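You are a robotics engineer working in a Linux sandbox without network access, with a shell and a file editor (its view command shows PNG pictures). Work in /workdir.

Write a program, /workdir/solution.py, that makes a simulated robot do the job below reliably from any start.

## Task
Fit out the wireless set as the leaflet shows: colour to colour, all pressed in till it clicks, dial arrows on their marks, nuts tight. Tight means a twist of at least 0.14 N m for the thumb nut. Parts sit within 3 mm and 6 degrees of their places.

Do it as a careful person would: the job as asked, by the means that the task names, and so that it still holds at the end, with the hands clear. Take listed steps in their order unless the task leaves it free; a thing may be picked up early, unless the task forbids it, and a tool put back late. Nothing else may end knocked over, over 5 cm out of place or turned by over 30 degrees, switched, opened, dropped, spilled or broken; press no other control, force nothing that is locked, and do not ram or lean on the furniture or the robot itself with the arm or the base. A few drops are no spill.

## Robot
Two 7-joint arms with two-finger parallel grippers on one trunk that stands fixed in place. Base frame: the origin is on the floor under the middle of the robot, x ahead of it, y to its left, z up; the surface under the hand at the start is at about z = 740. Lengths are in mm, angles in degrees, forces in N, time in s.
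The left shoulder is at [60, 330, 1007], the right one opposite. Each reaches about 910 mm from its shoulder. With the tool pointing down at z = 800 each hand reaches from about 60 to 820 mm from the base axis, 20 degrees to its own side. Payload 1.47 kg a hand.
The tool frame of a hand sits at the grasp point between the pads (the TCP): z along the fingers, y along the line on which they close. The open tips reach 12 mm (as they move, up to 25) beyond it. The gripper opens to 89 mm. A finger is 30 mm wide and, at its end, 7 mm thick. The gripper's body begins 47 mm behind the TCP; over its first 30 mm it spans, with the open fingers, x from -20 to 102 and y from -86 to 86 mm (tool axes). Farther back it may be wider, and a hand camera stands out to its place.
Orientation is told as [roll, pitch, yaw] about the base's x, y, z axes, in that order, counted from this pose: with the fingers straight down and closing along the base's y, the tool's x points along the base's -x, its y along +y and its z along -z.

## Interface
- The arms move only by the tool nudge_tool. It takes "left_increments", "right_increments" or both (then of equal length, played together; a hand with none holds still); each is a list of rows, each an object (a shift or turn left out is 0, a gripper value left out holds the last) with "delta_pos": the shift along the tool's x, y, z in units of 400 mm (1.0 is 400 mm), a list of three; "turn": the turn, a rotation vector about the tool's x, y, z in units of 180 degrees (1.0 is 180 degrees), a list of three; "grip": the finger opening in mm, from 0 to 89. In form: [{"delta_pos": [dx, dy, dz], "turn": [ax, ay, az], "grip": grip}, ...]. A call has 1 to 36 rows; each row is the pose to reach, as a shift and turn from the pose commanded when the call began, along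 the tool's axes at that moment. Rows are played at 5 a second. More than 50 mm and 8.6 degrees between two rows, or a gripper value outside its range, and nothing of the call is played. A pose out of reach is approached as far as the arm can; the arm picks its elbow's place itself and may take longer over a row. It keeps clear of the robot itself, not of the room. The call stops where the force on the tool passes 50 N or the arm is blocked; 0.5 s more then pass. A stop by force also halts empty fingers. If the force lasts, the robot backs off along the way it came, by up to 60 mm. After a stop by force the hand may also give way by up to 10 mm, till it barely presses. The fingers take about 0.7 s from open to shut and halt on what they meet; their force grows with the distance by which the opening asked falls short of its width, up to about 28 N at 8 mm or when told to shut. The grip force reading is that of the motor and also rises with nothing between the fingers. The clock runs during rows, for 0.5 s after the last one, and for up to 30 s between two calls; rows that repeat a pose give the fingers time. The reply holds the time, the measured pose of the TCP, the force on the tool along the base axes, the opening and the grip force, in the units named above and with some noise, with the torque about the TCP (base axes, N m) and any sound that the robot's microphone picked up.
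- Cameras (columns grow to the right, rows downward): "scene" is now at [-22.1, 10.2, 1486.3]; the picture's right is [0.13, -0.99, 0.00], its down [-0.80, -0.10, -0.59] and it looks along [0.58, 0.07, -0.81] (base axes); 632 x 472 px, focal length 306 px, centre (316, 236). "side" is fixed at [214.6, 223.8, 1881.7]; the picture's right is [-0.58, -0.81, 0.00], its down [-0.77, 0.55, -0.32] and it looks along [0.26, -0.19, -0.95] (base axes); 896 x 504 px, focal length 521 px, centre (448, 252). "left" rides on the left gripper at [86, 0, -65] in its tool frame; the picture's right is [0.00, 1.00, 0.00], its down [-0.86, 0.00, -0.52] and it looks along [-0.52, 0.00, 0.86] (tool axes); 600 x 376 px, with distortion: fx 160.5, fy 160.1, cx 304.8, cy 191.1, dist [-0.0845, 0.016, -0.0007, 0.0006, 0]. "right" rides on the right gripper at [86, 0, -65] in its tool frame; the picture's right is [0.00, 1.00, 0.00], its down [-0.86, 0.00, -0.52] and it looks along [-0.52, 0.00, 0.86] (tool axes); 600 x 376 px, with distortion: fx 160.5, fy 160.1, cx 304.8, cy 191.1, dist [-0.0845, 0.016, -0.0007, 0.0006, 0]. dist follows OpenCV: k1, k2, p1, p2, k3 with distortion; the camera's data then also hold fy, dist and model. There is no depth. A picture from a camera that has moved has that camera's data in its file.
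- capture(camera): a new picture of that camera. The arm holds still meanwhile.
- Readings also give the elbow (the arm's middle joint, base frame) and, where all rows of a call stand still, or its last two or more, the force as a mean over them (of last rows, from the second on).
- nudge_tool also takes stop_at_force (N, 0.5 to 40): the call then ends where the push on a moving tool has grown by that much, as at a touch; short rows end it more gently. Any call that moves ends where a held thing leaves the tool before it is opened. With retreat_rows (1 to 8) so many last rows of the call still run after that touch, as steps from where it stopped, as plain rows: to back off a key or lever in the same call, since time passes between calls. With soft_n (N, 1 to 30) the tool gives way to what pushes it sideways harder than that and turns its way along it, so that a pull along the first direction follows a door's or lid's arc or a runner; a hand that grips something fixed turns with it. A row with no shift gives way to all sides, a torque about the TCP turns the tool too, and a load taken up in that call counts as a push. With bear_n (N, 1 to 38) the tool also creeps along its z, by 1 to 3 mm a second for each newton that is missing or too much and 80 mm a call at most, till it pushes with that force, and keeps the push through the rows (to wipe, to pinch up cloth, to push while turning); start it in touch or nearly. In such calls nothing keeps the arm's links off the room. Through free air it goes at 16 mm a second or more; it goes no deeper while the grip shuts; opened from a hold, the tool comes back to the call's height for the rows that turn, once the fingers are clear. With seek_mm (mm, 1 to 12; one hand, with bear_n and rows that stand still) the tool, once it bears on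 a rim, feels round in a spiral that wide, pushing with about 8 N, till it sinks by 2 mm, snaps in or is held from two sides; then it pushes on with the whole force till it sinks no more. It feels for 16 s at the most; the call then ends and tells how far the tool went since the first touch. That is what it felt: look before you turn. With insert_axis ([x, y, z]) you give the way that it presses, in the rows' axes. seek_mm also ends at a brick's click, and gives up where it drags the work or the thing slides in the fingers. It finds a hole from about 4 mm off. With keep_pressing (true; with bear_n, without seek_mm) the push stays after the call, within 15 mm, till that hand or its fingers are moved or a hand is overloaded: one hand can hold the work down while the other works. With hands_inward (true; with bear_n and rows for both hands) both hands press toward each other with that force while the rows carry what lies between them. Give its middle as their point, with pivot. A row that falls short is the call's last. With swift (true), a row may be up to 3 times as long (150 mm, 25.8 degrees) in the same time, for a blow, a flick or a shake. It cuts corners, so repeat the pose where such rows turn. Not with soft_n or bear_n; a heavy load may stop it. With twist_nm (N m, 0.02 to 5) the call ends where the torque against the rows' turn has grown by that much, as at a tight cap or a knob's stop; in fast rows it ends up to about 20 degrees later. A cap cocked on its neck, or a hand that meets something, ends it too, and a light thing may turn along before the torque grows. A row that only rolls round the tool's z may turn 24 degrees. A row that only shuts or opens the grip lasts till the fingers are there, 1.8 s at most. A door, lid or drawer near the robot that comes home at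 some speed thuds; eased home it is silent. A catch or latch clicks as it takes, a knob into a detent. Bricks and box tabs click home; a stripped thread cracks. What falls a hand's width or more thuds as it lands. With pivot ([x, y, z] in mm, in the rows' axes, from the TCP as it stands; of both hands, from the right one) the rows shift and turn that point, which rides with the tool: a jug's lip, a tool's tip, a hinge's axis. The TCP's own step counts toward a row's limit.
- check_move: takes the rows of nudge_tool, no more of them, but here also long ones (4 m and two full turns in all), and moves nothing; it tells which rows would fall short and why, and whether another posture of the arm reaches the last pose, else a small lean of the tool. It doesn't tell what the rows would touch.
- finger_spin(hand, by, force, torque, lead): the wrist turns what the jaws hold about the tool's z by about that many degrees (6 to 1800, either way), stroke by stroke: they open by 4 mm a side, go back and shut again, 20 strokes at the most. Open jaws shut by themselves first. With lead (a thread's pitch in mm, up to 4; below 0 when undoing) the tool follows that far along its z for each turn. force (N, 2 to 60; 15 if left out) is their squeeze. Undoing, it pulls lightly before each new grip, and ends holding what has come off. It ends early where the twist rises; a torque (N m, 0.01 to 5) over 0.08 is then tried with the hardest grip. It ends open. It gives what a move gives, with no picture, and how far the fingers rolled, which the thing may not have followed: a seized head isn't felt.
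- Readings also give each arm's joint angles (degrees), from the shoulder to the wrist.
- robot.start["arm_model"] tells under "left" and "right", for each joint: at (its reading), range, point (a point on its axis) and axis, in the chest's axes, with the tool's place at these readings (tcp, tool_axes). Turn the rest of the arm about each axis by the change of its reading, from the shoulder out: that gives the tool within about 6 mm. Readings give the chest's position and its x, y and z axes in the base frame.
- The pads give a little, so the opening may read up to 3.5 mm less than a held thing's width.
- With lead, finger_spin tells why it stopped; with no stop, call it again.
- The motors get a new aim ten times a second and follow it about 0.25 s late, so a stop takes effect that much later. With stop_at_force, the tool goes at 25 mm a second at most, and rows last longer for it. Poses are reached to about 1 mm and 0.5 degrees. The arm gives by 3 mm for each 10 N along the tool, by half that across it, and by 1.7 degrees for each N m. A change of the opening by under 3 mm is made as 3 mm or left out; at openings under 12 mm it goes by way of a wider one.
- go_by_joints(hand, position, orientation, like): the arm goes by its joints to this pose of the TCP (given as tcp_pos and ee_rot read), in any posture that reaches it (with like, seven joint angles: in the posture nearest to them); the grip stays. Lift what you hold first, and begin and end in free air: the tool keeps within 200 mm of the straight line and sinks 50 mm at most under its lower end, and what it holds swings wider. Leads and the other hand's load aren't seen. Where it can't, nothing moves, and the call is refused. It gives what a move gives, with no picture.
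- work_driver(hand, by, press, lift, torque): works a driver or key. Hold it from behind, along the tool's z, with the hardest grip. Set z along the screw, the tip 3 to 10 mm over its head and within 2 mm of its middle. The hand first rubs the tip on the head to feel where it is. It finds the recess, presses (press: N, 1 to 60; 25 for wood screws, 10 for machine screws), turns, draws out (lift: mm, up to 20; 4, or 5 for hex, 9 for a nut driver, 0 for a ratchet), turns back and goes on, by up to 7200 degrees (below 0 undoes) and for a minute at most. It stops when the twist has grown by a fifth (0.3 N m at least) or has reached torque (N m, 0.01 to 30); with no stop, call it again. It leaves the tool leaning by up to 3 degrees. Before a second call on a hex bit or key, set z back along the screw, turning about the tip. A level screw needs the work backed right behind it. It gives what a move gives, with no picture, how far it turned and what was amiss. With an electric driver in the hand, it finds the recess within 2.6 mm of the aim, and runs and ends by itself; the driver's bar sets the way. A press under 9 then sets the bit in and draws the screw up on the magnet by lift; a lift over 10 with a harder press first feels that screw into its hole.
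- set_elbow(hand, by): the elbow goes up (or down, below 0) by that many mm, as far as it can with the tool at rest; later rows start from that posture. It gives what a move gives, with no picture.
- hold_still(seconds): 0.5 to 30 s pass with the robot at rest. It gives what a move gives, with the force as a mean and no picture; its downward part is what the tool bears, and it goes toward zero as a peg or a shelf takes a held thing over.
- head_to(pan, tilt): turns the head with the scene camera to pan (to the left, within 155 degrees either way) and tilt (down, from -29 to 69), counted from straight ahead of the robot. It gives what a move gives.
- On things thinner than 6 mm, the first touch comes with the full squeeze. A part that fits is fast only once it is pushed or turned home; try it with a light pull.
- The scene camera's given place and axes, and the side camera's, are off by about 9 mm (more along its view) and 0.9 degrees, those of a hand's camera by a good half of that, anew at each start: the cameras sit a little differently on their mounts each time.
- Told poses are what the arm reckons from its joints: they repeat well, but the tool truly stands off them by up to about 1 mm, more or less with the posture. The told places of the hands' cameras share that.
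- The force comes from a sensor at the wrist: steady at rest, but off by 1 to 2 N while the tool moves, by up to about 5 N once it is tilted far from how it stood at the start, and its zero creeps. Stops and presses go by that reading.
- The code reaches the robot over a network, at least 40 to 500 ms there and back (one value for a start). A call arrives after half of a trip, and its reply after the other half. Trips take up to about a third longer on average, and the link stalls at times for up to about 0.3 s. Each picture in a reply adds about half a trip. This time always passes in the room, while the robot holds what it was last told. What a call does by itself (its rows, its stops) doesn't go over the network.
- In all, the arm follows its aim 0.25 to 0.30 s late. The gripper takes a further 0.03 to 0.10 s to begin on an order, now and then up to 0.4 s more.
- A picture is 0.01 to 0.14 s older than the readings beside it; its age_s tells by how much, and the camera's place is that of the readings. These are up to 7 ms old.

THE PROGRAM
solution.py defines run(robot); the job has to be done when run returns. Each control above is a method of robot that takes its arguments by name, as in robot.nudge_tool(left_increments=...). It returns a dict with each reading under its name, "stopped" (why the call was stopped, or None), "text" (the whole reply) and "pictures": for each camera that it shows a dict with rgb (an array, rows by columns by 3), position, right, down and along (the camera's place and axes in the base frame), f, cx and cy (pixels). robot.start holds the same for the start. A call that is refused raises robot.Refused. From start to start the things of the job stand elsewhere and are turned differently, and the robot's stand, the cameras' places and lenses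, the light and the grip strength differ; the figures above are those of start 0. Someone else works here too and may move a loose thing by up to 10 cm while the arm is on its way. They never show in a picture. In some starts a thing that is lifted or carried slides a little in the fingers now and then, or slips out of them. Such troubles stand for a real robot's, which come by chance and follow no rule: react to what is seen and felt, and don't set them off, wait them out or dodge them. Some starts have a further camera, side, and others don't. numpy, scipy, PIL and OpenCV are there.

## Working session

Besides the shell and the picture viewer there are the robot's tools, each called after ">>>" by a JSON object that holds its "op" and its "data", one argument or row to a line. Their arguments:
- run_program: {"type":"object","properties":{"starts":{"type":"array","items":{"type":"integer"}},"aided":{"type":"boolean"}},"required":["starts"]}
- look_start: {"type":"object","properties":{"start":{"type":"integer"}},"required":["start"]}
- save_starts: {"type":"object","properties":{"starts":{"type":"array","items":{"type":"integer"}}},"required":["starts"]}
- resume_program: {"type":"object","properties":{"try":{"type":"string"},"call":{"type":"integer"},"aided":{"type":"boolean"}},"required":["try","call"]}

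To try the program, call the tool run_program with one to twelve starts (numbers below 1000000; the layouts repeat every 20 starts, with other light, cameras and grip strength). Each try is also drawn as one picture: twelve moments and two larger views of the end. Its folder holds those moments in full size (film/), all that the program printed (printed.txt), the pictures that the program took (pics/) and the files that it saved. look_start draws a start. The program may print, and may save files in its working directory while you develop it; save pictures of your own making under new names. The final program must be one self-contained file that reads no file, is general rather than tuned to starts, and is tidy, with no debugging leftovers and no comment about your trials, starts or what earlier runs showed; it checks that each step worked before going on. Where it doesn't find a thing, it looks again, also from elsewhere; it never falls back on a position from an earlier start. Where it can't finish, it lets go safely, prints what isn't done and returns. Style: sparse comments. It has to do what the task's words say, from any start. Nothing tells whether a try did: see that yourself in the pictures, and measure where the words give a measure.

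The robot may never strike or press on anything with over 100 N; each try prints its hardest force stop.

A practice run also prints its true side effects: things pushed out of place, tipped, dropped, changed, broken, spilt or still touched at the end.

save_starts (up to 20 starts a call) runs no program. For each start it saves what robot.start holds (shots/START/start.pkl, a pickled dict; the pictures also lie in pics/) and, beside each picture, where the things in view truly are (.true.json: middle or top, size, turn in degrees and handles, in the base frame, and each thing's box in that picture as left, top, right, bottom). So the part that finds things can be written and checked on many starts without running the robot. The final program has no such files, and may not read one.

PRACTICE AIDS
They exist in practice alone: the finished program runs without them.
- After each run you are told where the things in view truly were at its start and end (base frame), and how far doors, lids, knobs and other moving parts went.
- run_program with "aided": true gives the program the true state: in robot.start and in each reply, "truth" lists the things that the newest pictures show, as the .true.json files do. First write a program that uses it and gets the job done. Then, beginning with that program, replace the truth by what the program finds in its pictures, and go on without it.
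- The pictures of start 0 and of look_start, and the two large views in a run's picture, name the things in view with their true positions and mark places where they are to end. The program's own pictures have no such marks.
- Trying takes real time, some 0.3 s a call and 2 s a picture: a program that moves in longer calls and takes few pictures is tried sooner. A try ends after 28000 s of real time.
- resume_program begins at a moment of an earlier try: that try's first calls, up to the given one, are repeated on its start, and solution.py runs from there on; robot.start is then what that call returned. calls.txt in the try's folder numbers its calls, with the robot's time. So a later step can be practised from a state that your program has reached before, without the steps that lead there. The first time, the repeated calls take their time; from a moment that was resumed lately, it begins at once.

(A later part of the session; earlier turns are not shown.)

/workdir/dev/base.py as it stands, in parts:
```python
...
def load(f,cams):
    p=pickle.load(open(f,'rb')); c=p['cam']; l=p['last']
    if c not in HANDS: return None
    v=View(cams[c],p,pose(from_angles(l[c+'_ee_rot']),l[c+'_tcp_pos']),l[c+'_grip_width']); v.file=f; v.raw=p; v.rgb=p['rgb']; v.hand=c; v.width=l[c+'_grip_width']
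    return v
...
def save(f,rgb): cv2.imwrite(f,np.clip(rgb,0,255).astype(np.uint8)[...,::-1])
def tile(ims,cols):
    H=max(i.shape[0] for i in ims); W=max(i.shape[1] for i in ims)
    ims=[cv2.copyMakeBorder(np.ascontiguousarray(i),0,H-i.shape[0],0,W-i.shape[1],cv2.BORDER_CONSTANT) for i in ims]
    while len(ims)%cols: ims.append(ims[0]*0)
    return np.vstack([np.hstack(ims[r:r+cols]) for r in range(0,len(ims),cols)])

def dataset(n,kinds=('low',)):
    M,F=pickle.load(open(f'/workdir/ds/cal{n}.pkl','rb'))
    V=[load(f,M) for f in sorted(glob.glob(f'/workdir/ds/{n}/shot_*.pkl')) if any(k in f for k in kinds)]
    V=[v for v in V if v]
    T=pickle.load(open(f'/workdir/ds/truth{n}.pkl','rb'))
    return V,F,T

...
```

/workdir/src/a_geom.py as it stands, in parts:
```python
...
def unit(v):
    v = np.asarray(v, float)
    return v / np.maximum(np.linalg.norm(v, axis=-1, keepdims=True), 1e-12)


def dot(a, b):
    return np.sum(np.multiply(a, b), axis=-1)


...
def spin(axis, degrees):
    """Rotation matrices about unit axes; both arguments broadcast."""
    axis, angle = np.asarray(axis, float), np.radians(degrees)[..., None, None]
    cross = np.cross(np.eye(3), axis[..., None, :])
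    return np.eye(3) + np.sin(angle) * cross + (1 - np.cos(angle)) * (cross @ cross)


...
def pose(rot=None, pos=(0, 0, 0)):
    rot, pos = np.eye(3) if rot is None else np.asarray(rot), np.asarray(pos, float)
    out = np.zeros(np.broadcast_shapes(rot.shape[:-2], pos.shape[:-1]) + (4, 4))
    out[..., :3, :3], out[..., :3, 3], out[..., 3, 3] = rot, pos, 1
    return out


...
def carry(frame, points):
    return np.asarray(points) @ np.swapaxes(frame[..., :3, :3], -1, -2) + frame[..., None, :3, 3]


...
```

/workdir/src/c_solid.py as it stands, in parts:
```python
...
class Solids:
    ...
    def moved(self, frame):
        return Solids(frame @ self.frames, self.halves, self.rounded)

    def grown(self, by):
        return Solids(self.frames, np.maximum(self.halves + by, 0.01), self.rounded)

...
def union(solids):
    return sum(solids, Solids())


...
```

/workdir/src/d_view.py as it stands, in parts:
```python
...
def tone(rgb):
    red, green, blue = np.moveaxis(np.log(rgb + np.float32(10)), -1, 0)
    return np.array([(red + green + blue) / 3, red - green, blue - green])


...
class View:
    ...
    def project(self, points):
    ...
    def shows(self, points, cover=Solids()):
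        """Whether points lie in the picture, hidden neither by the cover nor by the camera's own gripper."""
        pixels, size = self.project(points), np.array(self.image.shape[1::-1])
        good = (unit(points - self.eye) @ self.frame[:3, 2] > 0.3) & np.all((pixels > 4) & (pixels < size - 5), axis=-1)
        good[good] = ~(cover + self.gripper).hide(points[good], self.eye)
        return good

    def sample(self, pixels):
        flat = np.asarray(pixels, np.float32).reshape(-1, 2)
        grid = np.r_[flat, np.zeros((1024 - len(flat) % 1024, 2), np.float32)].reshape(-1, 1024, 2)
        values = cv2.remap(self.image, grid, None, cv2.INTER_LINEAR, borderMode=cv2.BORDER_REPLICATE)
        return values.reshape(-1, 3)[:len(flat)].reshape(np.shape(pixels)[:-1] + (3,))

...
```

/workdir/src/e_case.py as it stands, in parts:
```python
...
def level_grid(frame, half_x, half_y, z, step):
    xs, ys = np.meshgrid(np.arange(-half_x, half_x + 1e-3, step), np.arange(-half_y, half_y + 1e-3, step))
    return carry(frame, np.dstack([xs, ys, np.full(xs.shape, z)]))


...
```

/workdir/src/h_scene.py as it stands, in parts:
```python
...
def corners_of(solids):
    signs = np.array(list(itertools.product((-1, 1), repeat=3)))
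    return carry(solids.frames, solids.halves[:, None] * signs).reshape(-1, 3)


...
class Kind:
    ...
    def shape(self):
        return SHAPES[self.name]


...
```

```bash
cd /workdir && cat src/g_fit.py src/h_scene.py dev/base.py
```

```text
# ---------------------------------------------------------------- fitting shapes to pictures

def sightlines(shape, frames, view, cover):
    """The outline points of the shape at frames[n] that the view shows, with the way across each edge."""
    points, tangents, outward, inside, outside, seen = shape.outline(carry(inverse(frames), [view.eye])[:, 0])
    which, rot = np.nonzero(seen)[0], frames[np.nonzero(seen)[0], :3, :3]
    points = turned(rot, points[seen]) + frames[which, :3, 3]
    across = unit(np.cross(points - view.eye, turned(rot, tangents[seen])))
    across *= np.sign(dot(across, turned(rot, outward[seen])))[:, None]
    good = view.shows(points, cover)
    pixels = view.project(points[good])
    stride = (view.project((points + 0.1 * across)[good]) - pixels) * 10
    return which[good], points[good], across[good], pixels, stride, inside[seen][good], outside[seen][good]


def edge_strength(view, pixels, gap, inside, outside):
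    """How well the picture shows an edge from one paint to the other at pixels[n, k], looking a gap to both sides."""
    inner, outer = view.sample(pixels - gap), view.sample(pixels + gap)
    contrast = np.linalg.norm(inner - outer, axis=-1) / (np.mean(inner + outer, axis=-1) / 2 + 60)
    inside, outside = inside[:, None], outside[:, None]
    own, past = view.paint(pixels - 1.5 * gap, inside), view.paint(pixels + 1.5 * gap, np.where(outside > 0, outside, inside))
    return contrast, (0.15 + 0.85 * own) * np.where(outside > 0, 0.15 + 0.85 * past, 1 - 0.7 * past)


def refine(shape, frames, views, reaches, cover=Solids(), stiffness=None):
    """Pull poses frames[n] onto the edges in the views, searching ever less far (mm)."""
    start = frames
    stiffness = np.diag([0.01] * 3 + [0.002] * 3) if stiffness is None else stiffness
    for reach in reaches:
        rows = []
        for view in views:
            which, points, across, pixels, stride, inside, outside = sightlines(shape, frames, view, cover)
            scale, offsets = np.linalg.norm(stride, axis=1), np.linspace(-reach, reach, 17)
            gap = unit(stride) * np.maximum(1, scale * reach / 8)[:, None]
            contrast, match = edge_strength(view, pixels[:, None] + stride[:, None] * offsets[:, None], gap[:, None], inside, outside)
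            match = ndimage.maximum_filter1d(match, 3, axis=1)
            shift, height = strongest(contrast ** 0.5 * match * (1 - 0.4 * (offsets / reach) ** 2), offsets)
            lever = np.radians(np.cross(points - frames[which, :3, 3], across))
            rows.append(np.c_[which, across, lever, shift, np.minimum(height / 0.4, 1) ** 3 * scale ** 2])
        rows = np.concatenate(rows)
        which, slope, shift, trust = rows[:, 0].astype(int), rows[:, 1:7], rows[:, 7], rows[:, 8]
        member = (which == np.arange(len(frames))[:, None]).astype(float)
        drift = np.c_[frames[:, :3, 3] - start[:, :3, 3], Rotation.from_matrix(frames[:, :3, :3] @ start[:, :3, :3].swapaxes(1, 2)).as_rotvec(degrees=True)]
        step = np.zeros((len(frames), 6))
        for tolerance in (0.8, 0.4, 0.3):
            weights = member * trust / (1 + ((dot(slope, step[which]) - shift) / (tolerance * reach)) ** 2)
            normal = (weights @ (slope[:, :, None] * slope[:, None]).reshape(-1, 36)).reshape(-1, 6, 6)
            step = np.linalg.solve(normal + stiffness + 0.01 * np.eye(6), (weights @ (slope * shift[:, None]) - drift @ stiffness)[..., None])[..., 0]
        frames = pose(Rotation.from_rotvec(step[:, 3:], degrees=True).as_matrix() @ frames[:, :3, :3], frames[:, :3, 3] + step[:, :3])
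    return frames


def edge_score(shape, frames, views, cover=Solids(), slack=0.0):
    """The share of each pose's outline that the views bear out."""
    total, count = np.zeros((2, len(frames)))
    for view in views:
        which, _, _, pixels, stride, inside, outside = sightlines(shape, frames, view, cover)
        gap = unit(stride) * (1 + slack * np.linalg.norm(stride, axis=1, keepdims=True))
        contrast, match = edge_strength(view, pixels[:, None], gap[:, None], inside, outside)
        weight = np.where(inside == outside, 0.3, 1) * np.linalg.norm(stride, axis=1)
        total += np.bincount(which, weight * (match * contrast / (contrast + 0.15))[:, 0], len(frames))
        count += np.bincount(which, weight, len(frames))
    return total / (count + 5)


def skin_points(shape, frames, view, cover):
    points, normals, paints, areas = shape.skin[:, :3], shape.skin[:, 3:6], shape.skin[:, 6].astype(int), shape.skin[:, 7]
    eyes = carry(inverse(frames), [view.eye])
    facing = dot(unit(eyes - points), normals)
    which, k = np.nonzero((facing > 0.3) & (paints > 0) & ~shape.covered(points + normals + 0 * eyes, eyes))
    world = turned(frames[which, :3, :3], points[k]) + frames[which, :3, 3]
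    good = view.shows(world, cover)
    weight = areas[k] * facing[which, k] / np.sum((world - view.eye) ** 2, axis=1) * view.focus[0] ** 2
    return which[good], view.project(world[good]), paints[k][good], weight[good]


def skin_score(shape, frames, views, cover=Solids()):
    """How well each pose's skin has its paints in the views; small patches count for more than their area."""
    total, seen = np.zeros((2, len(frames) * len(PAINTS)))
    for view in views:
        which, pixels, paints, weight = skin_points(shape, frames, view, cover)
        total += np.bincount(which * len(PAINTS) + paints, weight * view.paint(pixels, paints), len(total))
        seen += np.bincount(which * len(PAINTS) + paints, weight, len(total))
    total, seen = total.reshape(len(frames), -1), seen.reshape(len(frames), -1)
    return np.sum(total / np.sqrt(seen + 1e-6), axis=1) / (np.sum(np.sqrt(seen), axis=1) + 1)


def resting_turns(tilts, step):
    """Rotations that lean a part's axis by each of these tilts toward all sides."""
    return np.array([spin(Z, yaw) @ spin(Y, tilt) for tilt in tilts
                     for yaw in np.linspace(0, 360, max(1, round(360 * np.sin(np.radians(tilt)) / step)), endpoint=False)])


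# ---------------------------------------------------------------- finding things

LEVEL = np.diag([0.01, 0.01, 1e5, 1e5, 1e5, 0.01])
RINGS = [(x, y) for x in (36, 121) for y in (-42.5, 42.5)]
TRAY_SHAPE, RACK_SHAPE = Shape(20).block((-160, 160), (-95, 95), (-16, 0), "pine"), Shape(6)
for ring in RINGS:
    RACK_SHAPE.lathe([(20.5, 0, "pine"), (20.5, 6, "pine"), (15, 6, "pine"), (15, 0, "pine")], pose(pos=[*ring, 0]))


def evidence(views, points, paints, cover, reach=1e4):
    """The mean of how well the views show each paint at each point, the near views counting most."""
    paints = np.array([PAINTS.index(paint) for paint in paints])
    total, weight = np.zeros(points.shape[:-1] + (len(paints),), np.float32), np.zeros(points.shape[:-1] + (1,), np.float32)
    for view in views:
        distance = np.linalg.norm(points - view.eye, axis=-1)
        seen = distance < reach
        seen[seen] = view.shows(points[seen], cover)
        trust = (250 / np.maximum(distance[seen, None], 220)) ** 3
        total[seen] += trust * view.paint(view.project(points[seen])[:, None], paints)
        weight[seen] += trust
    return total / (weight + 0.01), weight[..., 0]


def corners_of(solids):
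    signs = np.array(list(itertools.product((-1, 1), repeat=3)))
    return carry(solids.frames, solids.halves[:, None] * signs).reshape(-1, 3)


def find_trays(views, case, step=5):
    """Frames of the tops of the two trays: the oblongs of pine that stand out best."""
    layer, weight = evidence(views, level_grid(pose(pos=case[:3, 3]), 800, 800, TRAY, step), ["pine"], CASE.moved(case))
    known = (weight > 0.01).astype(np.float32)
    layer, (a, b), found = np.dstack([layer[..., 0] * known, known]), (160 // step, 95 // step), []
    for yaw in range(-90, 90, 3):
        square = cv2.warpAffine(layer, cv2.getRotationMatrix2D((800 / step, 800 / step), yaw, 1), known.shape)

        def mean(along, across, dx=0, dy=0):
            sums = np.roll(cv2.blur(square, (along, across)), (-dy, -dx), axis=(0, 1))
            return (sums[..., 0] + 0.03) / (sums[..., 1] + 0.06)

        sides = [mean(3, 2 * b, dx=s * (a - 1)) - mean(3, 2 * b, dx=s * (a + 2)) for s in (-1, 1)]
        sides += [mean(2 * a, 3, dy=s * (b - 1)) - mean(2 * a, 3, dy=s * (b + 2)) for s in (-1, 1)]
        score = np.mean(sides, axis=0) + np.min(sides, axis=0) + mean(2 * a, 2 * b) / 2
        for row, col in np.argwhere((score == cv2.dilate(score, np.ones((31, 31)))) & (score > 0.5)):
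            place = case[:3, 3] + spin(Z, yaw) @ [col * step - 800, row * step - 800, TRAY]
            found.append((score[row, col], pose(spin(Z, yaw), place)))
    trays = []
    for _, frame in sorted(found, key=lambda item: -item[0]):
        if len(trays) < 2 and all(np.linalg.norm(frame[:3, 3] - other[:3, 3]) > 200 for other in trays):
            trays.append(frame)
    return refine(TRAY_SHAPE, np.array(trays), views, (10, 6, 4, 3), CASE.moved(case), LEVEL) if trays else []


def find_table(views, furniture, step=3):
    """The table's near, right and left edges, and solids for whatever stands at its back."""
    low, high = np.sort(corners_of(furniture), axis=0)[[0, -1]]
    grid = level_grid(pose(pos=(low + high) / 2 * (1, 1, 0)), 450, 900, TABLE, step)
    wood, weight = evidence(views, grid, ["wood"], furniture.grown(2))
    wood, xs, ys = np.where(weight > 0.01, wood[..., 0], 0.5), grid[0, :, 0], grid[:, 0, 1]

    def edge(places, share, start, way):
        beyond = places[(way * (places - start) > 10) & (share < 0.3)]
        return way * np.min(way * beyond, initial=way * start + 250)

    near = edge(xs, wood[(ys > low[1]) & (ys < high[1])].mean(axis=0), low[0], -1)
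    share = wood[:, (xs > low[0]) & (xs < high[0])].mean(axis=1)
    right, left = edge(ys, share, low[1], -1), edge(ys, share, high[1], 1)
    back = Solids()
    for y in np.arange(right + 15, left, 30):
        other = wood[np.abs(ys - y) < 15].mean(axis=0) < 0.45
        lasting = other & (ndimage.uniform_filter1d(other * 1.0, 41, origin=-20) > 0.8) & (xs > high[0] - 40)
        back += box((xs[lasting].min(initial=high[0] + 200) - step, high[0] + 400), (y - 20, y + 20), (TABLE, 1035))
    return near, right, left, back


@dataclass
class Kind:
    """How to look for a kind of part: the paint and radius of its main patch, that patch's places along the part, and its likely turns."""
    name: str
    paint: str
    radius: float
    anchors: list
    turns: np.ndarray

    @property
    def shape(self):
        return SHAPES[self.name]


ANY_TURN = resting_turns((0, 22, 45, 68, 90, 112, 135, 158, 180), 22)
COIL_TURNS = (resting_turns((0, 30, 60, 90), 24)[:, None] @ spin(Z, np.arange(0, 360, 30)) @ spin(Y, 90)).reshape(-1, 3, 3)
KINDS = {kind.name: kind for kind in [
    Kind("link", "copper", 8, np.outer((-32, -16, 0, 16, 32), X), spin(Z, np.arange(0, 180, 10))),
    Kind("nut", "brass", 10, [3 * Z], resting_turns((0, 45, 90, 135, 180), 45)),
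    Kind("cartridge", "cream", 7, np.outer((-14, -7, 0, 7, 14), Z), resting_turns((90,), 12)),
    Kind("knob", "cream", 12, [0 * Z], resting_turns((0, 45, 90, 135, 180), 30)),
    Kind("dial", "black", 28, [-5 * Z], resting_turns((0, 20, 40, 130, 180), 25)),
    *[Kind(f"{paint} plug", paint, 8, np.outer((0, 5, 10), Z), ANY_TURN) for paint, _, _ in PLUG_SOCKETS],
    *[Kind(f"{paint} coil", paint, radius - 3, [0 * Z], COIL_TURNS) for paint, radius in COIL_RADII.items()],
    *[Kind(f"{paint} valve", paint, 19, np.outer((4, 18), Z), ANY_TURN) for paint, _, _ in VALVE_SOCKETS]]}


def best_views(views, place, cover, count):
    seeing = [view for view in views if view.shows(place[None] + 6 * Z, cover)[0]]
    return sorted(seeing, key=lambda view: np.linalg.norm(view.eye - place))[:count]


def match(kind, frames, views, cover):
    return np.sqrt(edge_score(kind.shape, frames, views, cover) * skin_score(kind.shape, frames, views, cover))


def fit_at(kind, place, views, cover):
    """The best pose of a kind of part whose main patch is near this place, and its match."""
    views = best_views(views, place, cover, 6)
    if len(views) < 2:
        return pose(pos=place), 0.0
    frames = np.concatenate([pose(kind.turns, place - kind.turns @ anchor) for anchor in kind.anchors])
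    rough = skin_score(kind.shape, frames, views[:3], cover) + edge_score(kind.shape, frames, views[:3], cover, slack=2.5)
    frames = refine(kind.shape, frames[np.argsort(-rough)[:10]], views, (kind.radius / 4 + 4, 5, 4), cover)
    frames = frames[np.argsort(-match(kind, frames, views, cover))[:3]]
    frames = refine(kind.shape, np.r_[frames, frames @ pose(spin(Y, 180))], views, (4, 3, 2, 1.5), cover)
    scores = match(kind, frames, views, cover)
    return frames[scores.argmax()], scores.max()


def patches(kinds, views, low, high, cover, step=4):
    """For each kind, the places within the bounds where a patch of its paint and size stands out, best first."""
    level = level_grid(pose(pos=[*(low + high)[:2] / 2, 0]), *(high - low)[:2] / 2, 0, step)
    points = level + np.arange(low[2], high[2], 10)[:, None, None, None] * Z
    paints = sorted({kind.paint for kind in kinds})
    volume, weight = evidence(views, points, paints, cover, reach=340)
    found = {}
    for kind in kinds:
        layers, size = volume[..., paints.index(kind.paint)] * (weight > 0.5), kind.radius / step
        score = np.array([detail(layer, 0.6 * size, 1.3 * size) for layer in layers])
        peaks = (score == ndimage.maximum_filter(score, (9, round(2 * size) + 1, round(2 * size) + 1))) & (score > 0.07)
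        found[kind.name] = points[peaks][np.argsort(-score[peaks])]
        kind.dbg = np.sort(score[peaks])[::-1]
    return found


import pickle,glob,time,sys,json,os
for _f in sorted(glob.glob('/workdir/src/*.py')):
    exec(compile(open(_f).read(),_f,'exec'))
np.set_printoptions(precision=2,suppress=True,linewidth=170)
def new_mounts(): return {c:Camera() for c in ('left','right')}
def load(f,cams):
    p=pickle.load(open(f,'rb')); c=p['cam']; l=p['last']
    if c not in HANDS: return None
    v=View(cams[c],p,pose(from_angles(l[c+'_ee_rot']),l[c+'_tcp_pos']),l[c+'_grip_width']); v.file=f; v.raw=p; v.rgb=p['rgb']; v.hand=c; v.width=l[c+'_grip_width']
    return v
def ortho(v,F,x0,x1,y0,y1,z,s):
    xs,ys=np.meshgrid(np.arange(x0,x1,1/s),np.arange(y1,y0,-1/s))
    P=carry(F,np.stack([xs,ys,xs*0+z],-1).reshape(-1,3)).reshape(xs.shape+(3,))
    return v.sample(v.project(P))
def save(f,rgb): cv2.imwrite(f,np.clip(rgb,0,255).astype(np.uint8)[...,::-1])
def tile(ims,cols):
    H=max(i.shape[0] for i in ims); W=max(i.shape[1] for i in ims)
    ims=[cv2.copyMakeBorder(np.ascontiguousarray(i),0,H-i.shape[0],0,W-i.shape[1],cv2.BORDER_CONSTANT) for i in ims]
    while len(ims)%cols: ims.append(ims[0]*0)
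    return np.vstack([np.hstack(ims[r:r+cols]) for r in range(0,len(ims),cols)])

def dataset(n,kinds=('low',)):
    M,F=pickle.load(open(f'/workdir/ds/cal{n}.pkl','rb'))
    V=[load(f,M) for f in sorted(glob.glob(f'/workdir/ds/{n}/shot_*.pkl')) if any(k in f for k in kinds)]
    V=[v for v in V if v]
    T=pickle.load(open(f'/workdir/ds/truth{n}.pkl','rb'))
    return V,F,T

def draw(v,shape,frame,R=None,size=160,g=.7,label=''):
    c=frame[:3,3]; R=R or np.abs(shape.skin[:,:3]).max()*1.35+4; s=size/2/R
    d=unit(c-v.eye); r=unit(np.cross(d,Z)); u=np.cross(r,d)
    xs,ys=np.meshgrid((np.arange(size)-size/2)/s,(size/2-np.arange(size))/s)
    im=cv2.remap(v.rgb,v.project(c+xs[...,None]*r+ys[...,None]*u).astype(np.float32),None,cv2.INTER_CUBIC); im=(255*(im/255.)**g).astype(np.uint8)
    P=sightlines(shape,frame[None],v,Solids())[1]-v.eye; P=P/(P@d)[:,None]*np.linalg.norm(c-v.eye)
    for x,y in zip(P@r,P@u): cv2.circle(im,(int((size/2+x*s)*16),int((size/2-y*s)*16)),10,(0,255,0),-1,cv2.LINE_AA,4)
    if label: cv2.putText(im,label,(2,11),0,.38,(255,0,255),1)
    return im
def kind_of(name):
    for k in SHAPES:
        if k in name: return k
def nearest_views(V,c,cover,n=6):
    W=[v for v in V if v.shows(c[None]+8*Z,cover)[0]]
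    return sorted(W,key=lambda v:np.linalg.norm(v.eye-c))[:n]
```

View /workdir/start0/pics/000_scene.png

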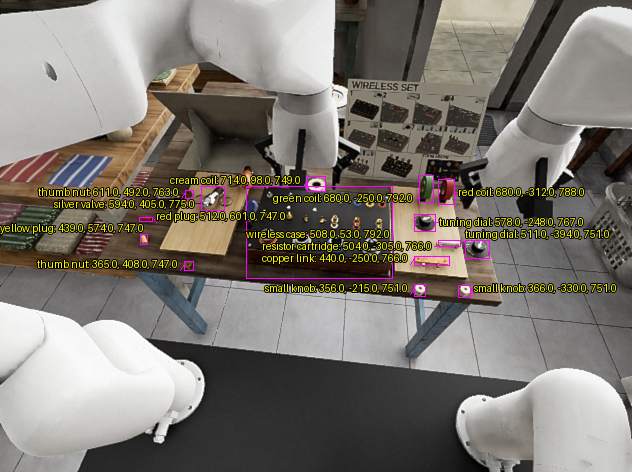

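```bash
cd /workdir && cat dev/exlib.py dev/ex4.py dev/t21.py dev/t22.py dev/t10.py lg.sh; ls ds/0/ | head -50; ls runs
```

```text
import pickle, time
np.set_printoptions(precision=2,suppress=True,linewidth=170)
CAM=pose(np.array([[0,1,0],[-.8551,0,-.5184],[-.5184,0,.8551]]).T,[86,0,-65])
LOG=open('log.txt','w')
def log(*a): print(*a,file=LOG,flush=True)
class B:
    def __init__(s,robot):
        s.r=robot; s.last=robot.start; d=robot.start; s.n=0
        m=d.get('arm_model') or pickle.load(open('/workdir/shots/0/start.pkl','rb'))['arm_model']
        s.K={h:Kinematics(m[h],pose(np.array(d['chest axes']).T,d['chest position'])) for h in HANDS}
    def T(s,h): return pose(from_angles(s.last[h+'_ee_rot']),s.last[h+'_tcp_pos'])
    def q(s,h): return np.array(s.last[h+'_joint angles'])
    def call(s,name,h,**kw):
        t=time.time()
        try: r=getattr(s.r,name)(**kw)
        except s.r.Refused as e:
            log('REFUSED',name,e); return None
        s.last=r
        extra=[l for l in r['text'].split('\n') if not l.startswith(('left_','right_','time','chest','head pan')) and 'joints allow' not in l]
        log(' ',name,h,'t=%.1f'%r['time'],r[h+'_tcp_pos'],r[h+'_ee_rot'],'F',r[h+'_contact_force'],'M',r[h+'_wrist_torque'],'g',r[h+'_grip_width'],r[h+'_grasp_force'],'|',r['stopped'],extra,'%.1fs'%(time.time()-t))
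        return r
    def best(s,h,Ts):
        Ts=np.array(Ts).reshape(-1,4,4); K=s.K[h]
        i,q,sl=K.postures(Ts,4.0)
        if not len(i): return None,None
        _,pl=K.forward(q)
        c=-pl[:,3,2]/50+np.sum((np.maximum(0,25-np.minimum(q-K.low,K.high-q))/10)**2,1)+np.abs(q-s.q(h)).sum(1)/200+(np.maximum(0,20-sl)/8)**2+(pl[:,4,2]<900)*50
        k=np.argmin(c); return Ts[i[k]],q[k]
    def joints(s,h,T,q=None):
        if q is None: T,q=s.best(h,T)
        if q is None: log('no IK'); return None
        r=s.call('go_by_joints',h,hand=h,position=list(map(float,T[:3,3])),orientation=to_angles(T[:3,:3]),like=list(map(float,q)))
        log('    want',T[:3,3],np.array(to_angles(T[:3,:3])),q,'got',s.q(h))
        return r
    def rows(s,h,T,grip=None,step=45,ang=8,hold=0):
        d=untwist(inverse(s.T(h))@T)
        n=int(max(1,np.ceil(np.linalg.norm(d[:3])/step),np.ceil(np.linalg.norm(d[3:])/ang)))
        n=min(n,36-hold)
        rows=[dict(delta_pos=list(map(float,d[:3]*k/n/400)),turn=list(map(float,d[3:]*k/n/180))) for k in list(range(1,n+1))+[n]*hold]
        if grip is not None:
            for r in rows: r['grip']=float(grip)
        return rows
    def move(s,h,T,grip=None,step=45,ang=8,hold=0,**kw):
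        r=s.call('nudge_tool',h,**{h+'_increments':s.rows(h,T,grip,step,ang,hold)},**kw)
        log('    err',untwist(inverse(T)@s.T(h)),kw or '')
        return r
    def grip(s,h,w,n=1): return s.call('nudge_tool',h,**{h+'_increments':[dict(grip=float(w))]*n})
    def still(s,h,n=3,**kw): return s.call('nudge_tool',h,**{h+'_increments':[dict(delta_pos=[0,0,0])]*n},**kw)
    def shot(s,c,name=None):
        r=s.r.capture(camera=c)
        p=dict(r['pictures'][c]); p['cam']=c; p['truth']=r.get('truth')
        p['last']={k:v for k,v in s.last.items() if k not in('pictures','truth')}
        pickle.dump(p,open(f'shot_{s.n:03d}_{name or c}.pkl','wb')); s.n+=1
        return p
    def up(s,h,z=1000):
        T=s.T(h)
        if T[2,3]<z-5: s.move(h,shifted(T,[0,0,z-T[2,3]]))
    def via(s,h,T,z=960,**kw):
        s.up(h,z)
        Th=shifted(T,[0,0,max(0,z-T[2,3])])
        if s.joints(h,Th) is None: return None
        return s.move(h,T,**kw)
    def view(s,h,target,dist,yaw,down,name,direct=False):
        R=from_angles([0,down-58.77,yaw]); T=pose(R,np.array(target,float)-R@CAM[:3,2]*dist-R@CAM[:3,3])
        if direct: r=s.move(h,T,hold=4)
        else: r=s.via(h,T,hold=4)
        if r: return s.shot(h,name)
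import os
def claim(n=20):
    for k in range(n):
        try: os.close(os.open(f'/tmp/claim_{k}',os.O_CREAT|os.O_EXCL)); log('EXP',k,time.strftime('%X')); return k
        except FileExistsError: pass
F=pose(spin(Z,89.65),[507.9,53.2,0])
def W(*p): return carry(F,[p])[0]
def down(p,yaw=0,pitch=0): return pose(spin(Z,yaw)@from_angles([0,pitch,0]),p)
def fetch(b,h,T,w0,w1,lift=60):
    b.via(h,shifted(T,-40*T[:3,2]),grip=w0,z=900); b.move(h,T,stop_at_force=8); b.grip(h,w1); b.still(h); b.shot(h,'grasped')
    b.move(h,shifted(b.T(h),[0,0,8]),step=2);b.move(h,shifted(b.T(h),[0,0,lift])); b.still(h); b.shot(h,'held')
def over(b,h,T,gap=20):
    b.via(h,shifted(T,[0,0,gap]),z=920,hold=2); b.move(h,shifted(T,[0,0,gap]),hold=2); b.shot(h,'over')
def leave(b,h,w,name):
    b.shot(h,name); b.grip(h,w); b.move(h,shifted(b.T(h),-45*b.T(h)[:3,2]),hold=2); b.shot(h,name)
def eye_pose(eye,yaw,pitch):
    R=spin(Z,yaw)@from_angles([0,pitch,0]); return pose(R,np.array(eye,float)-R@CAM[:3,3])
def both(b,TL,TR,hold=2):
    n=max(len(b.rows(h,T)) for h,T in zip(HANDS,(TL,TR)))
    kw={}
    for h,T in zip(HANDS,(TL,TR)):
        d=untwist(inverse(b.T(h))@T)
        kw[h+'_increments']=[dict(delta_pos=list(map(float,d[:3]*k/n/400)),turn=list(map(float,d[3:]*k/n/180))) for k in list(range(1,n+1))+[n]*hold]
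    b.call('nudge_tool','left',**kw)
    for h,T in zip(HANDS,(TL,TR)): log('    err',untwist(inverse(T)@b.T(h)),b.q(h))
def run(robot):
    b=B(robot); tr={t['name']:t for t in robot.start['truth']}
    cx,cy,_=tr['wireless case']['centre']; wall=tr['green coil']['centre'][0]+45
    both(b,pose(TOOL_DOWN,[400,380,1090]),pose(TOOL_DOWN,[400,-280,1090]))
    for h in HANDS: b.shot(h,'over')
    b.joints('left',eye_pose([560,420,1160],180,20)); b.joints('right',eye_pose([560,-260,1160],180,20))
    for c in HANDS+('scene',): b.shot(c,'over')
    for h,s in (('left',1),('right',-1)):
        tg=np.array([cx-20,cy+s*80,818.])
        for yaw,dn in ((-s*100,60),(-s*140,85),(180,50),(s*130,85),(s*90,75)):
            R=from_angles([0,dn-58.77,yaw]); T=pose(R,tg-R@CAM[:3,2]*195-R@CAM[:3,3])
            if (T@CAM)[0,3]>wall-45: T[0,3]-=(T@CAM)[0,3]-wall+45
            if yaw==-s*100: b.joints(h,shifted(T,[0,0,50]))
            b.move(h,T,hold=2); b.shot(h,'cal')
        b.move(h,eye_pose([min(cx+150,wall-45),cy+(470 if s>0 else -120),975],180,15)) if s<0 else b.joints(h,eye_pose([min(cx+150,wall-45),cy+470,985],180,15))
    xs=np.linspace(wall-45,wall-345,4)
    for j,(yl,yr) in enumerate(((470,-90),(280,-280),(90,-470))):
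        for x in (xs if j%2==0 else xs[::-1]):
            both(b,eye_pose([x,cy+yl,965],180,15),eye_pose([x,cy+yr,965],180,15))
            for h in HANDS: b.shot(h,'low')
exec(open('dev/base.py').read())
ims=[]
for n in map(int,sys.argv[1:]):
    V,F,T=dataset(n,('over','cal','low')); t0=time.time()
    tr=find_trays(V[:4],F); low=[v for v in V if 'low' in v.file]
    tr=refine(TRAY_SHAPE,tr,low,(4,3,2),CASE.moved(F),LEVEL)
    fur=CASE.moved(F)+union(TRAY_SHAPE.solids.moved(t) for t in tr)
    near,right,left,back=find_table(V[:4]+low,fur)
    pickle.dump((tr,near,right,left,back),open(f'ds/room{n}.pkl','wb'))
    t1=time.time(); cover=fur.grown(-1)+POSTS.moved(F)[:4]
    P=patches(list(KINDS.values()),low,np.array([near-10,right-15,748]),np.array([near+500,left+15,822]),cover); t2=time.time()
    fits=pickle.load(open(f'ds/fit{n}.pkl','rb')); res=[]
    for name,kind in KINDS.items():
        pl=P[name]; keep=(CASE.grown(-2).moved(F).distance(pl*[1,1,0]+800*Z)>0)&(back.distance(pl)>0)
        for r,(p,ds) in enumerate(list(zip(pl[keep],kind.dbg[keep]))[:8]):
            f,sc=fit_at(kind,p,low,cover); res.append((name,r,ds,p,f,sc))
    pickle.dump(res,open(f'ds/cand{n}.pkl','wb'))
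    print(n,len(res),'%.1f %.1f %.1f'%(t1-t0,t2-t1,time.time()-t2),end='; ',flush=True)
exec(open('dev/base.py').read())
D={}
for n in range(20):
    fits=pickle.load(open(f'ds/fit{n}.pkl','rb')); res=pickle.load(open(f'ds/cand{n}.pkl','rb'))
    for name in KINDS:
        R=[r for r in res if r[0]==name]; used=set()
        for k,f,t in fits:
            if k!=name: continue
            near=[r for r in R if np.linalg.norm(r[4][:3,3]-f[:3,3])<12]; used|={r[1] for r in near}
            if not near: print('MISS',n,name,t['centre']); continue
            b=max(near,key=lambda r:r[5]); ang=angle_between(b[4][:3,2],f[:3,2]); ang=min(ang,180-ang) if name in('cartridge','link') else ang
            e=np.linalg.norm(b[4][:3,3]-f[:3,3])
            if e>2 or ang>8: print('OFF',n,name,t['centre'],t['tilt'],'%.1f %.0f sc %.2f'%(e,ang,b[5]))
            D.setdefault(name,[[],[]])[0].append((b[5],b[1],b[2]))
        D.setdefault(name,[[],[]])[1]+=[(round(r[5],2),n) for r in R if r[1] not in used]
for k,(a,b) in D.items(): 
    a=np.array(a).reshape(-1,3); print(k,'true',np.sort(a[:,0])[:3],'%.2f'%np.median(a[:,0]) if len(a) else '','rank',np.sort(a[:,1])[-2:],'dog',np.sort(a[:,2])[:2],'false',[(float(s),n) for s,n in sorted(b)[-4:]])
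exec(open('dev/base.py').read())
ims=[]
for n in map(int,sys.argv[1:]):
    V,F,T=dataset(n)
    G=level_grid(pose(spin(Z,-90),[F[0,3]-20,F[1,3]-20,0]),640,260,752,1.5)[::-1]
    best=np.full(G.shape[:2],1e9); out=np.zeros(G.shape)
    for v in V:
        d=np.linalg.norm(G-v.eye,axis=2)+1e4*~v.shows(G)
        m=d<best; out[m]=v.sample(v.project(G))[m]; best[m]=d[m]
    ims.append(255*(out/255)**.8)
save('v/a.png',tile(ims,2))
#!/bin/bash
grep -vE "^    (want|err.*\] $)" $1/log.txt | sed -E 's/nudge_tool /n /; s/go_by_joints/J/; s/ (left|right) t=/ /; s/\| None \[\]//; s/ [0-9.]+s$//; s/, /,/g; s/ M \[[^]]*\]//; s/    err \[[^]]*\]/      ^/; s/\| stopped in row ([0-9]+) \([a-z ]*\): the force on the tool changed by as much as was asked; the commanded pose now lies on the row.s line,as far along as the tool got/TOUCH/; s/["'"'"']stopped in row[^]]*\]/]/; s/\| None//' | cut -c1-${2:-330}
calls.txt
film
film.png
log.txt
pics
printed.txt
shot_000_over.pkl
shot_001_over.pkl
shot_002_over.pkl
shot_003_over.pkl
shot_004_over.pkl
shot_005_cal.pkl
shot_006_cal.pkl
shot_007_cal.pkl
shot_008_cal.pkl
shot_009_cal.pkl
shot_010_cal.pkl
shot_011_cal.pkl
shot_012_cal.pkl
shot_013_cal.pkl
shot_014_cal.pkl
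shot_015_low.pkl
shot_016_low.pkl
shot_017_low.pkl
shot_018_low.pkl
shot_019_low.pkl
shot_020_low.pkl
shot_021_low.pkl
shot_022_low.pkl
shot_023_low.pkl
shot_024_low.pkl
shot_025_low.pkl
shot_026_low.pkl
shot_027_low.pkl
shot_028_low.pkl
shot_029_low.pkl
shot_030_low.pkl
shot_031_low.pkl
shot_032_low.pkl
shot_033_low.pkl
shot_034_low.pkl
shot_035_low.pkl
shot_036_low.pkl
shot_037_low.pkl
shot_038_low.pkl
solution.py
002_start0
003_start0
004_start0
005_start0
005_start20
005_start40
006_start102
006_start114
007_start100
007_start101
007_start103
007_start104
007_start105
007_start106
007_start107
007_start108
007_start109
008_start110
008_start111
008_start112
008_start113
008_start115
008_start116
008_start117
008_start118
008_start119
```

```bash
cd /workdir && export OMP_NUM_THREADS=1 && python dev/t10.py 0 1 3 7 && python -c "
from PIL import Image
im=Image.open('v/a.png'); print(im.size)"; ls v pics | head -40
```

```text
(1708, 694)
pics:

v:
a.png
b.png
c.png
m0.png
m10.png
```

View /workdir/v/a.png

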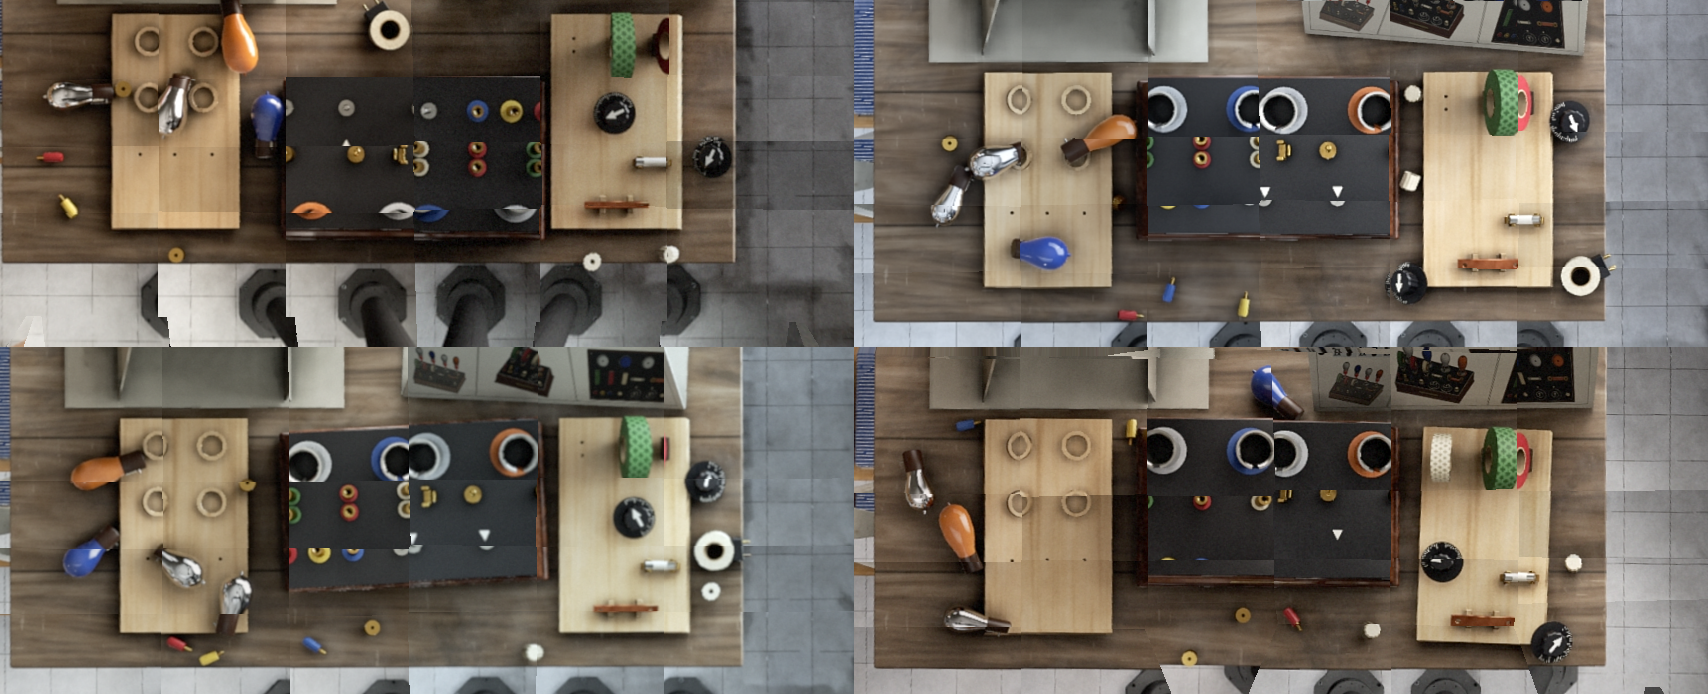

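```bash
cd /workdir && export OMP_NUM_THREADS=1 && cat > dev/t25.py <<'E'
exec(open('dev/base.py').read())
ims=[]
for n in range(20):
    V,F,T=dataset(n); fits=pickle.load(open(f'ds/fit{n}.pkl','rb'))
    for k,f,t in fits:
        if 'valve' not in k: continue
        ph=np.radians(np.arange(0,360,2.)); zs=np.arange(-12,-52,-.45)
        out=np.c_[np.cos(ph),np.sin(ph),0*ph]; P=out[None]*13.3+zs[:,None,None]*Z
        Wd=carry(f,P); N=out@f[:3,:3].T
        acc=np.zeros(P.shape); ws=np.zeros(P.shape[:2])+1e-9
        for v in V:
            c=np.maximum(dot(unit(v.eye-Wd),N[None])-.2,0)*v.shows(Wd,CASE.moved(F)+SHAPES[k].solids.grown(-1).moved(f)); w=(c/np.linalg.norm(v.eye-Wd,axis=2)**2*4e4)**4
            acc+=w[...,None]*v.sample(v.project(Wd)); ws+=w
        im=255*(acc/ws[...,None]/255)**.6; im=cv2.resize(im,None,fx=1.5,fy=1.5); cv2.putText(im,f'{n} {k}',(2,11),0,.38,(255,0,255),1); ims.append(im)
print(len(ims)); save('v/a.png',tile(ims,5))
E
python dev/t25.py; python - <<'E'
import pickle
T=pickle.load(open('/workdir/ds/truth1.pkl','rb'))
print(type(T)); 
for t in (T if isinstance(T,list) else T.values()): print(t)
E
```

```text
22
<class 'list'>
{'name': 'wireless case', 'centre': [545.0, 130.0, 792.0], 'size': [390.0, 240.0, 104.0], 'yaw': -90.0, 'tilt': 0, 'foot_top_z': [740.0, 844.0], 'box': [168, 146, 362, 245]}
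{'name': 'copper link', 'centre': [390.0, -200.0, 766.0], 'size': [90.0, 16.0, 5.0], 'yaw': -90.0, 'tilt': 0, 'foot_top_z': [764.0, 769.0], 'box': [95, 132, 138, 140]}
{'name': 'thumb nut', 'centre': [570.0, 607.0, 747.0], 'size': [21.0, 22.0, 15.0], 'yaw': 147.0, 'tilt': 0, 'foot_top_z': [740.0, 755.0]}
{'name': 'thumb nut', 'centre': [481.0, 353.0, 750.0], 'size': [21.0, 22.0, 15.0], 'yaw': 107.0, 'tilt': 46, 'foot_top_z': [734.0, 766.0], 'box': [359, 166, 369, 175]}
{'name': 'resistor cartridge', 'centre': [454.0, -255.0, 766.0], 'size': [56.0, 12.0, 12.0], 'yaw': -90.0, 'tilt': 4, 'foot_top_z': [760.0, 772.0], 'box': [98, 160, 124, 166]}
{'name': 'small knob', 'centre': [513.0, -83.0, 752.0], 'size': [24.0, 24.0, 23.0], 'yaw': -114.0, 'tilt': 89, 'foot_top_z': [735.0, 769.0]}
{'name': 'small knob', 'centre': [644.0, -90.0, 751.0], 'size': [24.0, 24.0, 23.0], 'yaw': 115.0, 'tilt': 0, 'foot_top_z': [740.0, 763.0]}
{'name': 'tuning dial', 'centre': [359.0, -78.0, 760.0], 'size': [62.0, 62.0, 23.0], 'yaw': 88.0, 'tilt': 17, 'foot_top_z': [740.0, 780.0], 'box': [148, 100, 184, 134]}
{'name': 'tuning dial', 'centre': [602.0, -326.0, 759.0], 'size': [62.0, 62.0, 23.0], 'yaw': 112.0, 'tilt': 16, 'foot_top_z': [737.0, 781.0], 'box': [114, 199, 136, 217]}
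{'name': 'red plug', 'centre': [312.0, 334.0, 747.0], 'size': [14.0, 14.0, 38.0], 'yaw': -178.0, 'tilt': 89, 'foot_top_z': [738.0, 755.0], 'box': [360, 85, 381, 94]}
{'name': 'yellow plug', 'centre': [329.0, 163.0, 747.0], 'size': [14.0, 14.0, 38.0], 'yaw': -94.0, 'tilt': 89, 'foot_top_z': [738.0, 755.0], 'box': [276, 87, 286, 108]}
{'name': 'blue plug', 'centre': [352.0, 277.0, 747.0], 'size': [14.0, 14.0, 38.0], 'yaw': -100.0, 'tilt': 89, 'foot_top_z': [738.0, 755.0], 'box': [334, 100, 345, 120]}
{'name': 'green coil', 'centre': [630.0, -200.0, 792.0], 'size': [19.0, 72.0, 96.0], 'yaw': -90.0, 'tilt': 0, 'foot_top_z': [744.0, 840.0], 'box': [137, 213, 172, 244]}
{'name': 'red coil', 'centre': [630.0, -262.0, 788.0], 'size': [19.0, 64.0, 88.0], 'yaw': -90.0, 'tilt': 0, 'foot_top_z': [744.0, 832.0], 'box': [119, 213, 150, 241]}
{'name': 'cream coil', 'centre': [375.0, -352.0, 749.0], 'size': [19.0, 56.0, 81.0], 'yaw': 85.0, 'tilt': 90, 'foot_top_z': [740.0, 759.0], 'box': [24, 108, 81, 141]}
{'name': 'silver valve', 'centre': [489.0, 604.0, 759.0], 'size': [44.0, 44.0, 93.0], 'yaw': 34.0, 'tilt': 83, 'foot_top_z': [728.0, 790.0], 'box': [440, 159, 482, 192]}
```

View /workdir/v/a.png

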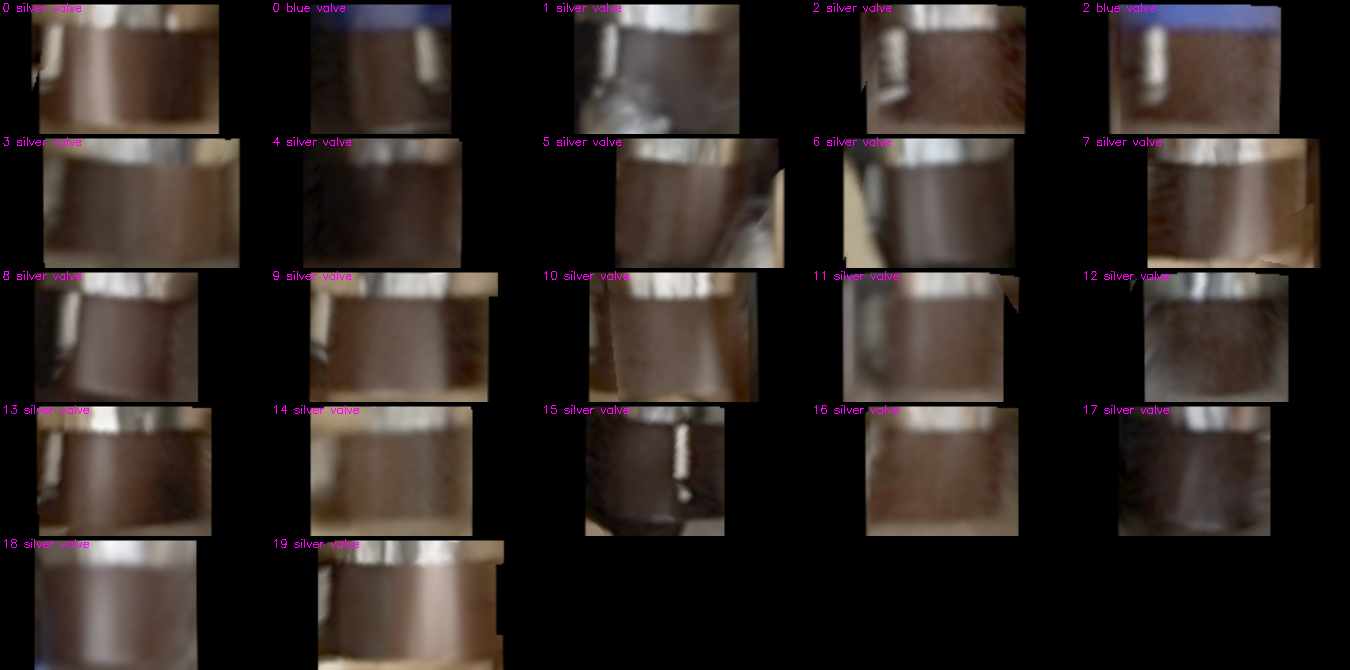

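```bash
cd /workdir && export OMP_NUM_THREADS=1
cat > dev/t26.py <<'E'
exec(open('dev/base.py').read())
ims=[]
for n in range(20):
    V,F,T=dataset(n,('over','low')); tr,near,right,left,back=pickle.load(open(f'ds/room{n}.pkl','rb'))
    fur=CASE.moved(F)+union(TRAY_SHAPE.solids.moved(t) for t in tr); far=corners_of(fur)[:,0].max()
    G=level_grid(pose(spin(Z,-90),[far+40,(left+right)/2,0]),560,110,740,3)[::-1]
    acc=np.zeros(G.shape); ws=np.zeros(G.shape[:2])+1e-9
    for v in V:
        w=v.shows(G,fur.grown(1))*(250/np.linalg.norm(G-v.eye,axis=2))**3
        acc+=w[...,None]*np.moveaxis(tone(v.sample(v.project(G)))-np.array(v.camera.steel)[:,None,None],0,-1); ws+=w
    t=acc/ws[...,None]; seen=ws>1e-3; med=np.median(t[-24:][seen[-24:]],0)
    im=np.dstack([np.clip(t[...,1]/med[1],0,1)*255]*3); im[~seen]=(0,0,120); im[50,::3]=(255,0,0)
    cv2.putText(im,f'{n} {med[1]:.2f} {far-near:.0f}',(2,11),0,.38,(255,0,255),1); ims.append(im)
save('v/a.png',tile(ims,4))
E
python dev/t26.py
```

```text
(no output)
```

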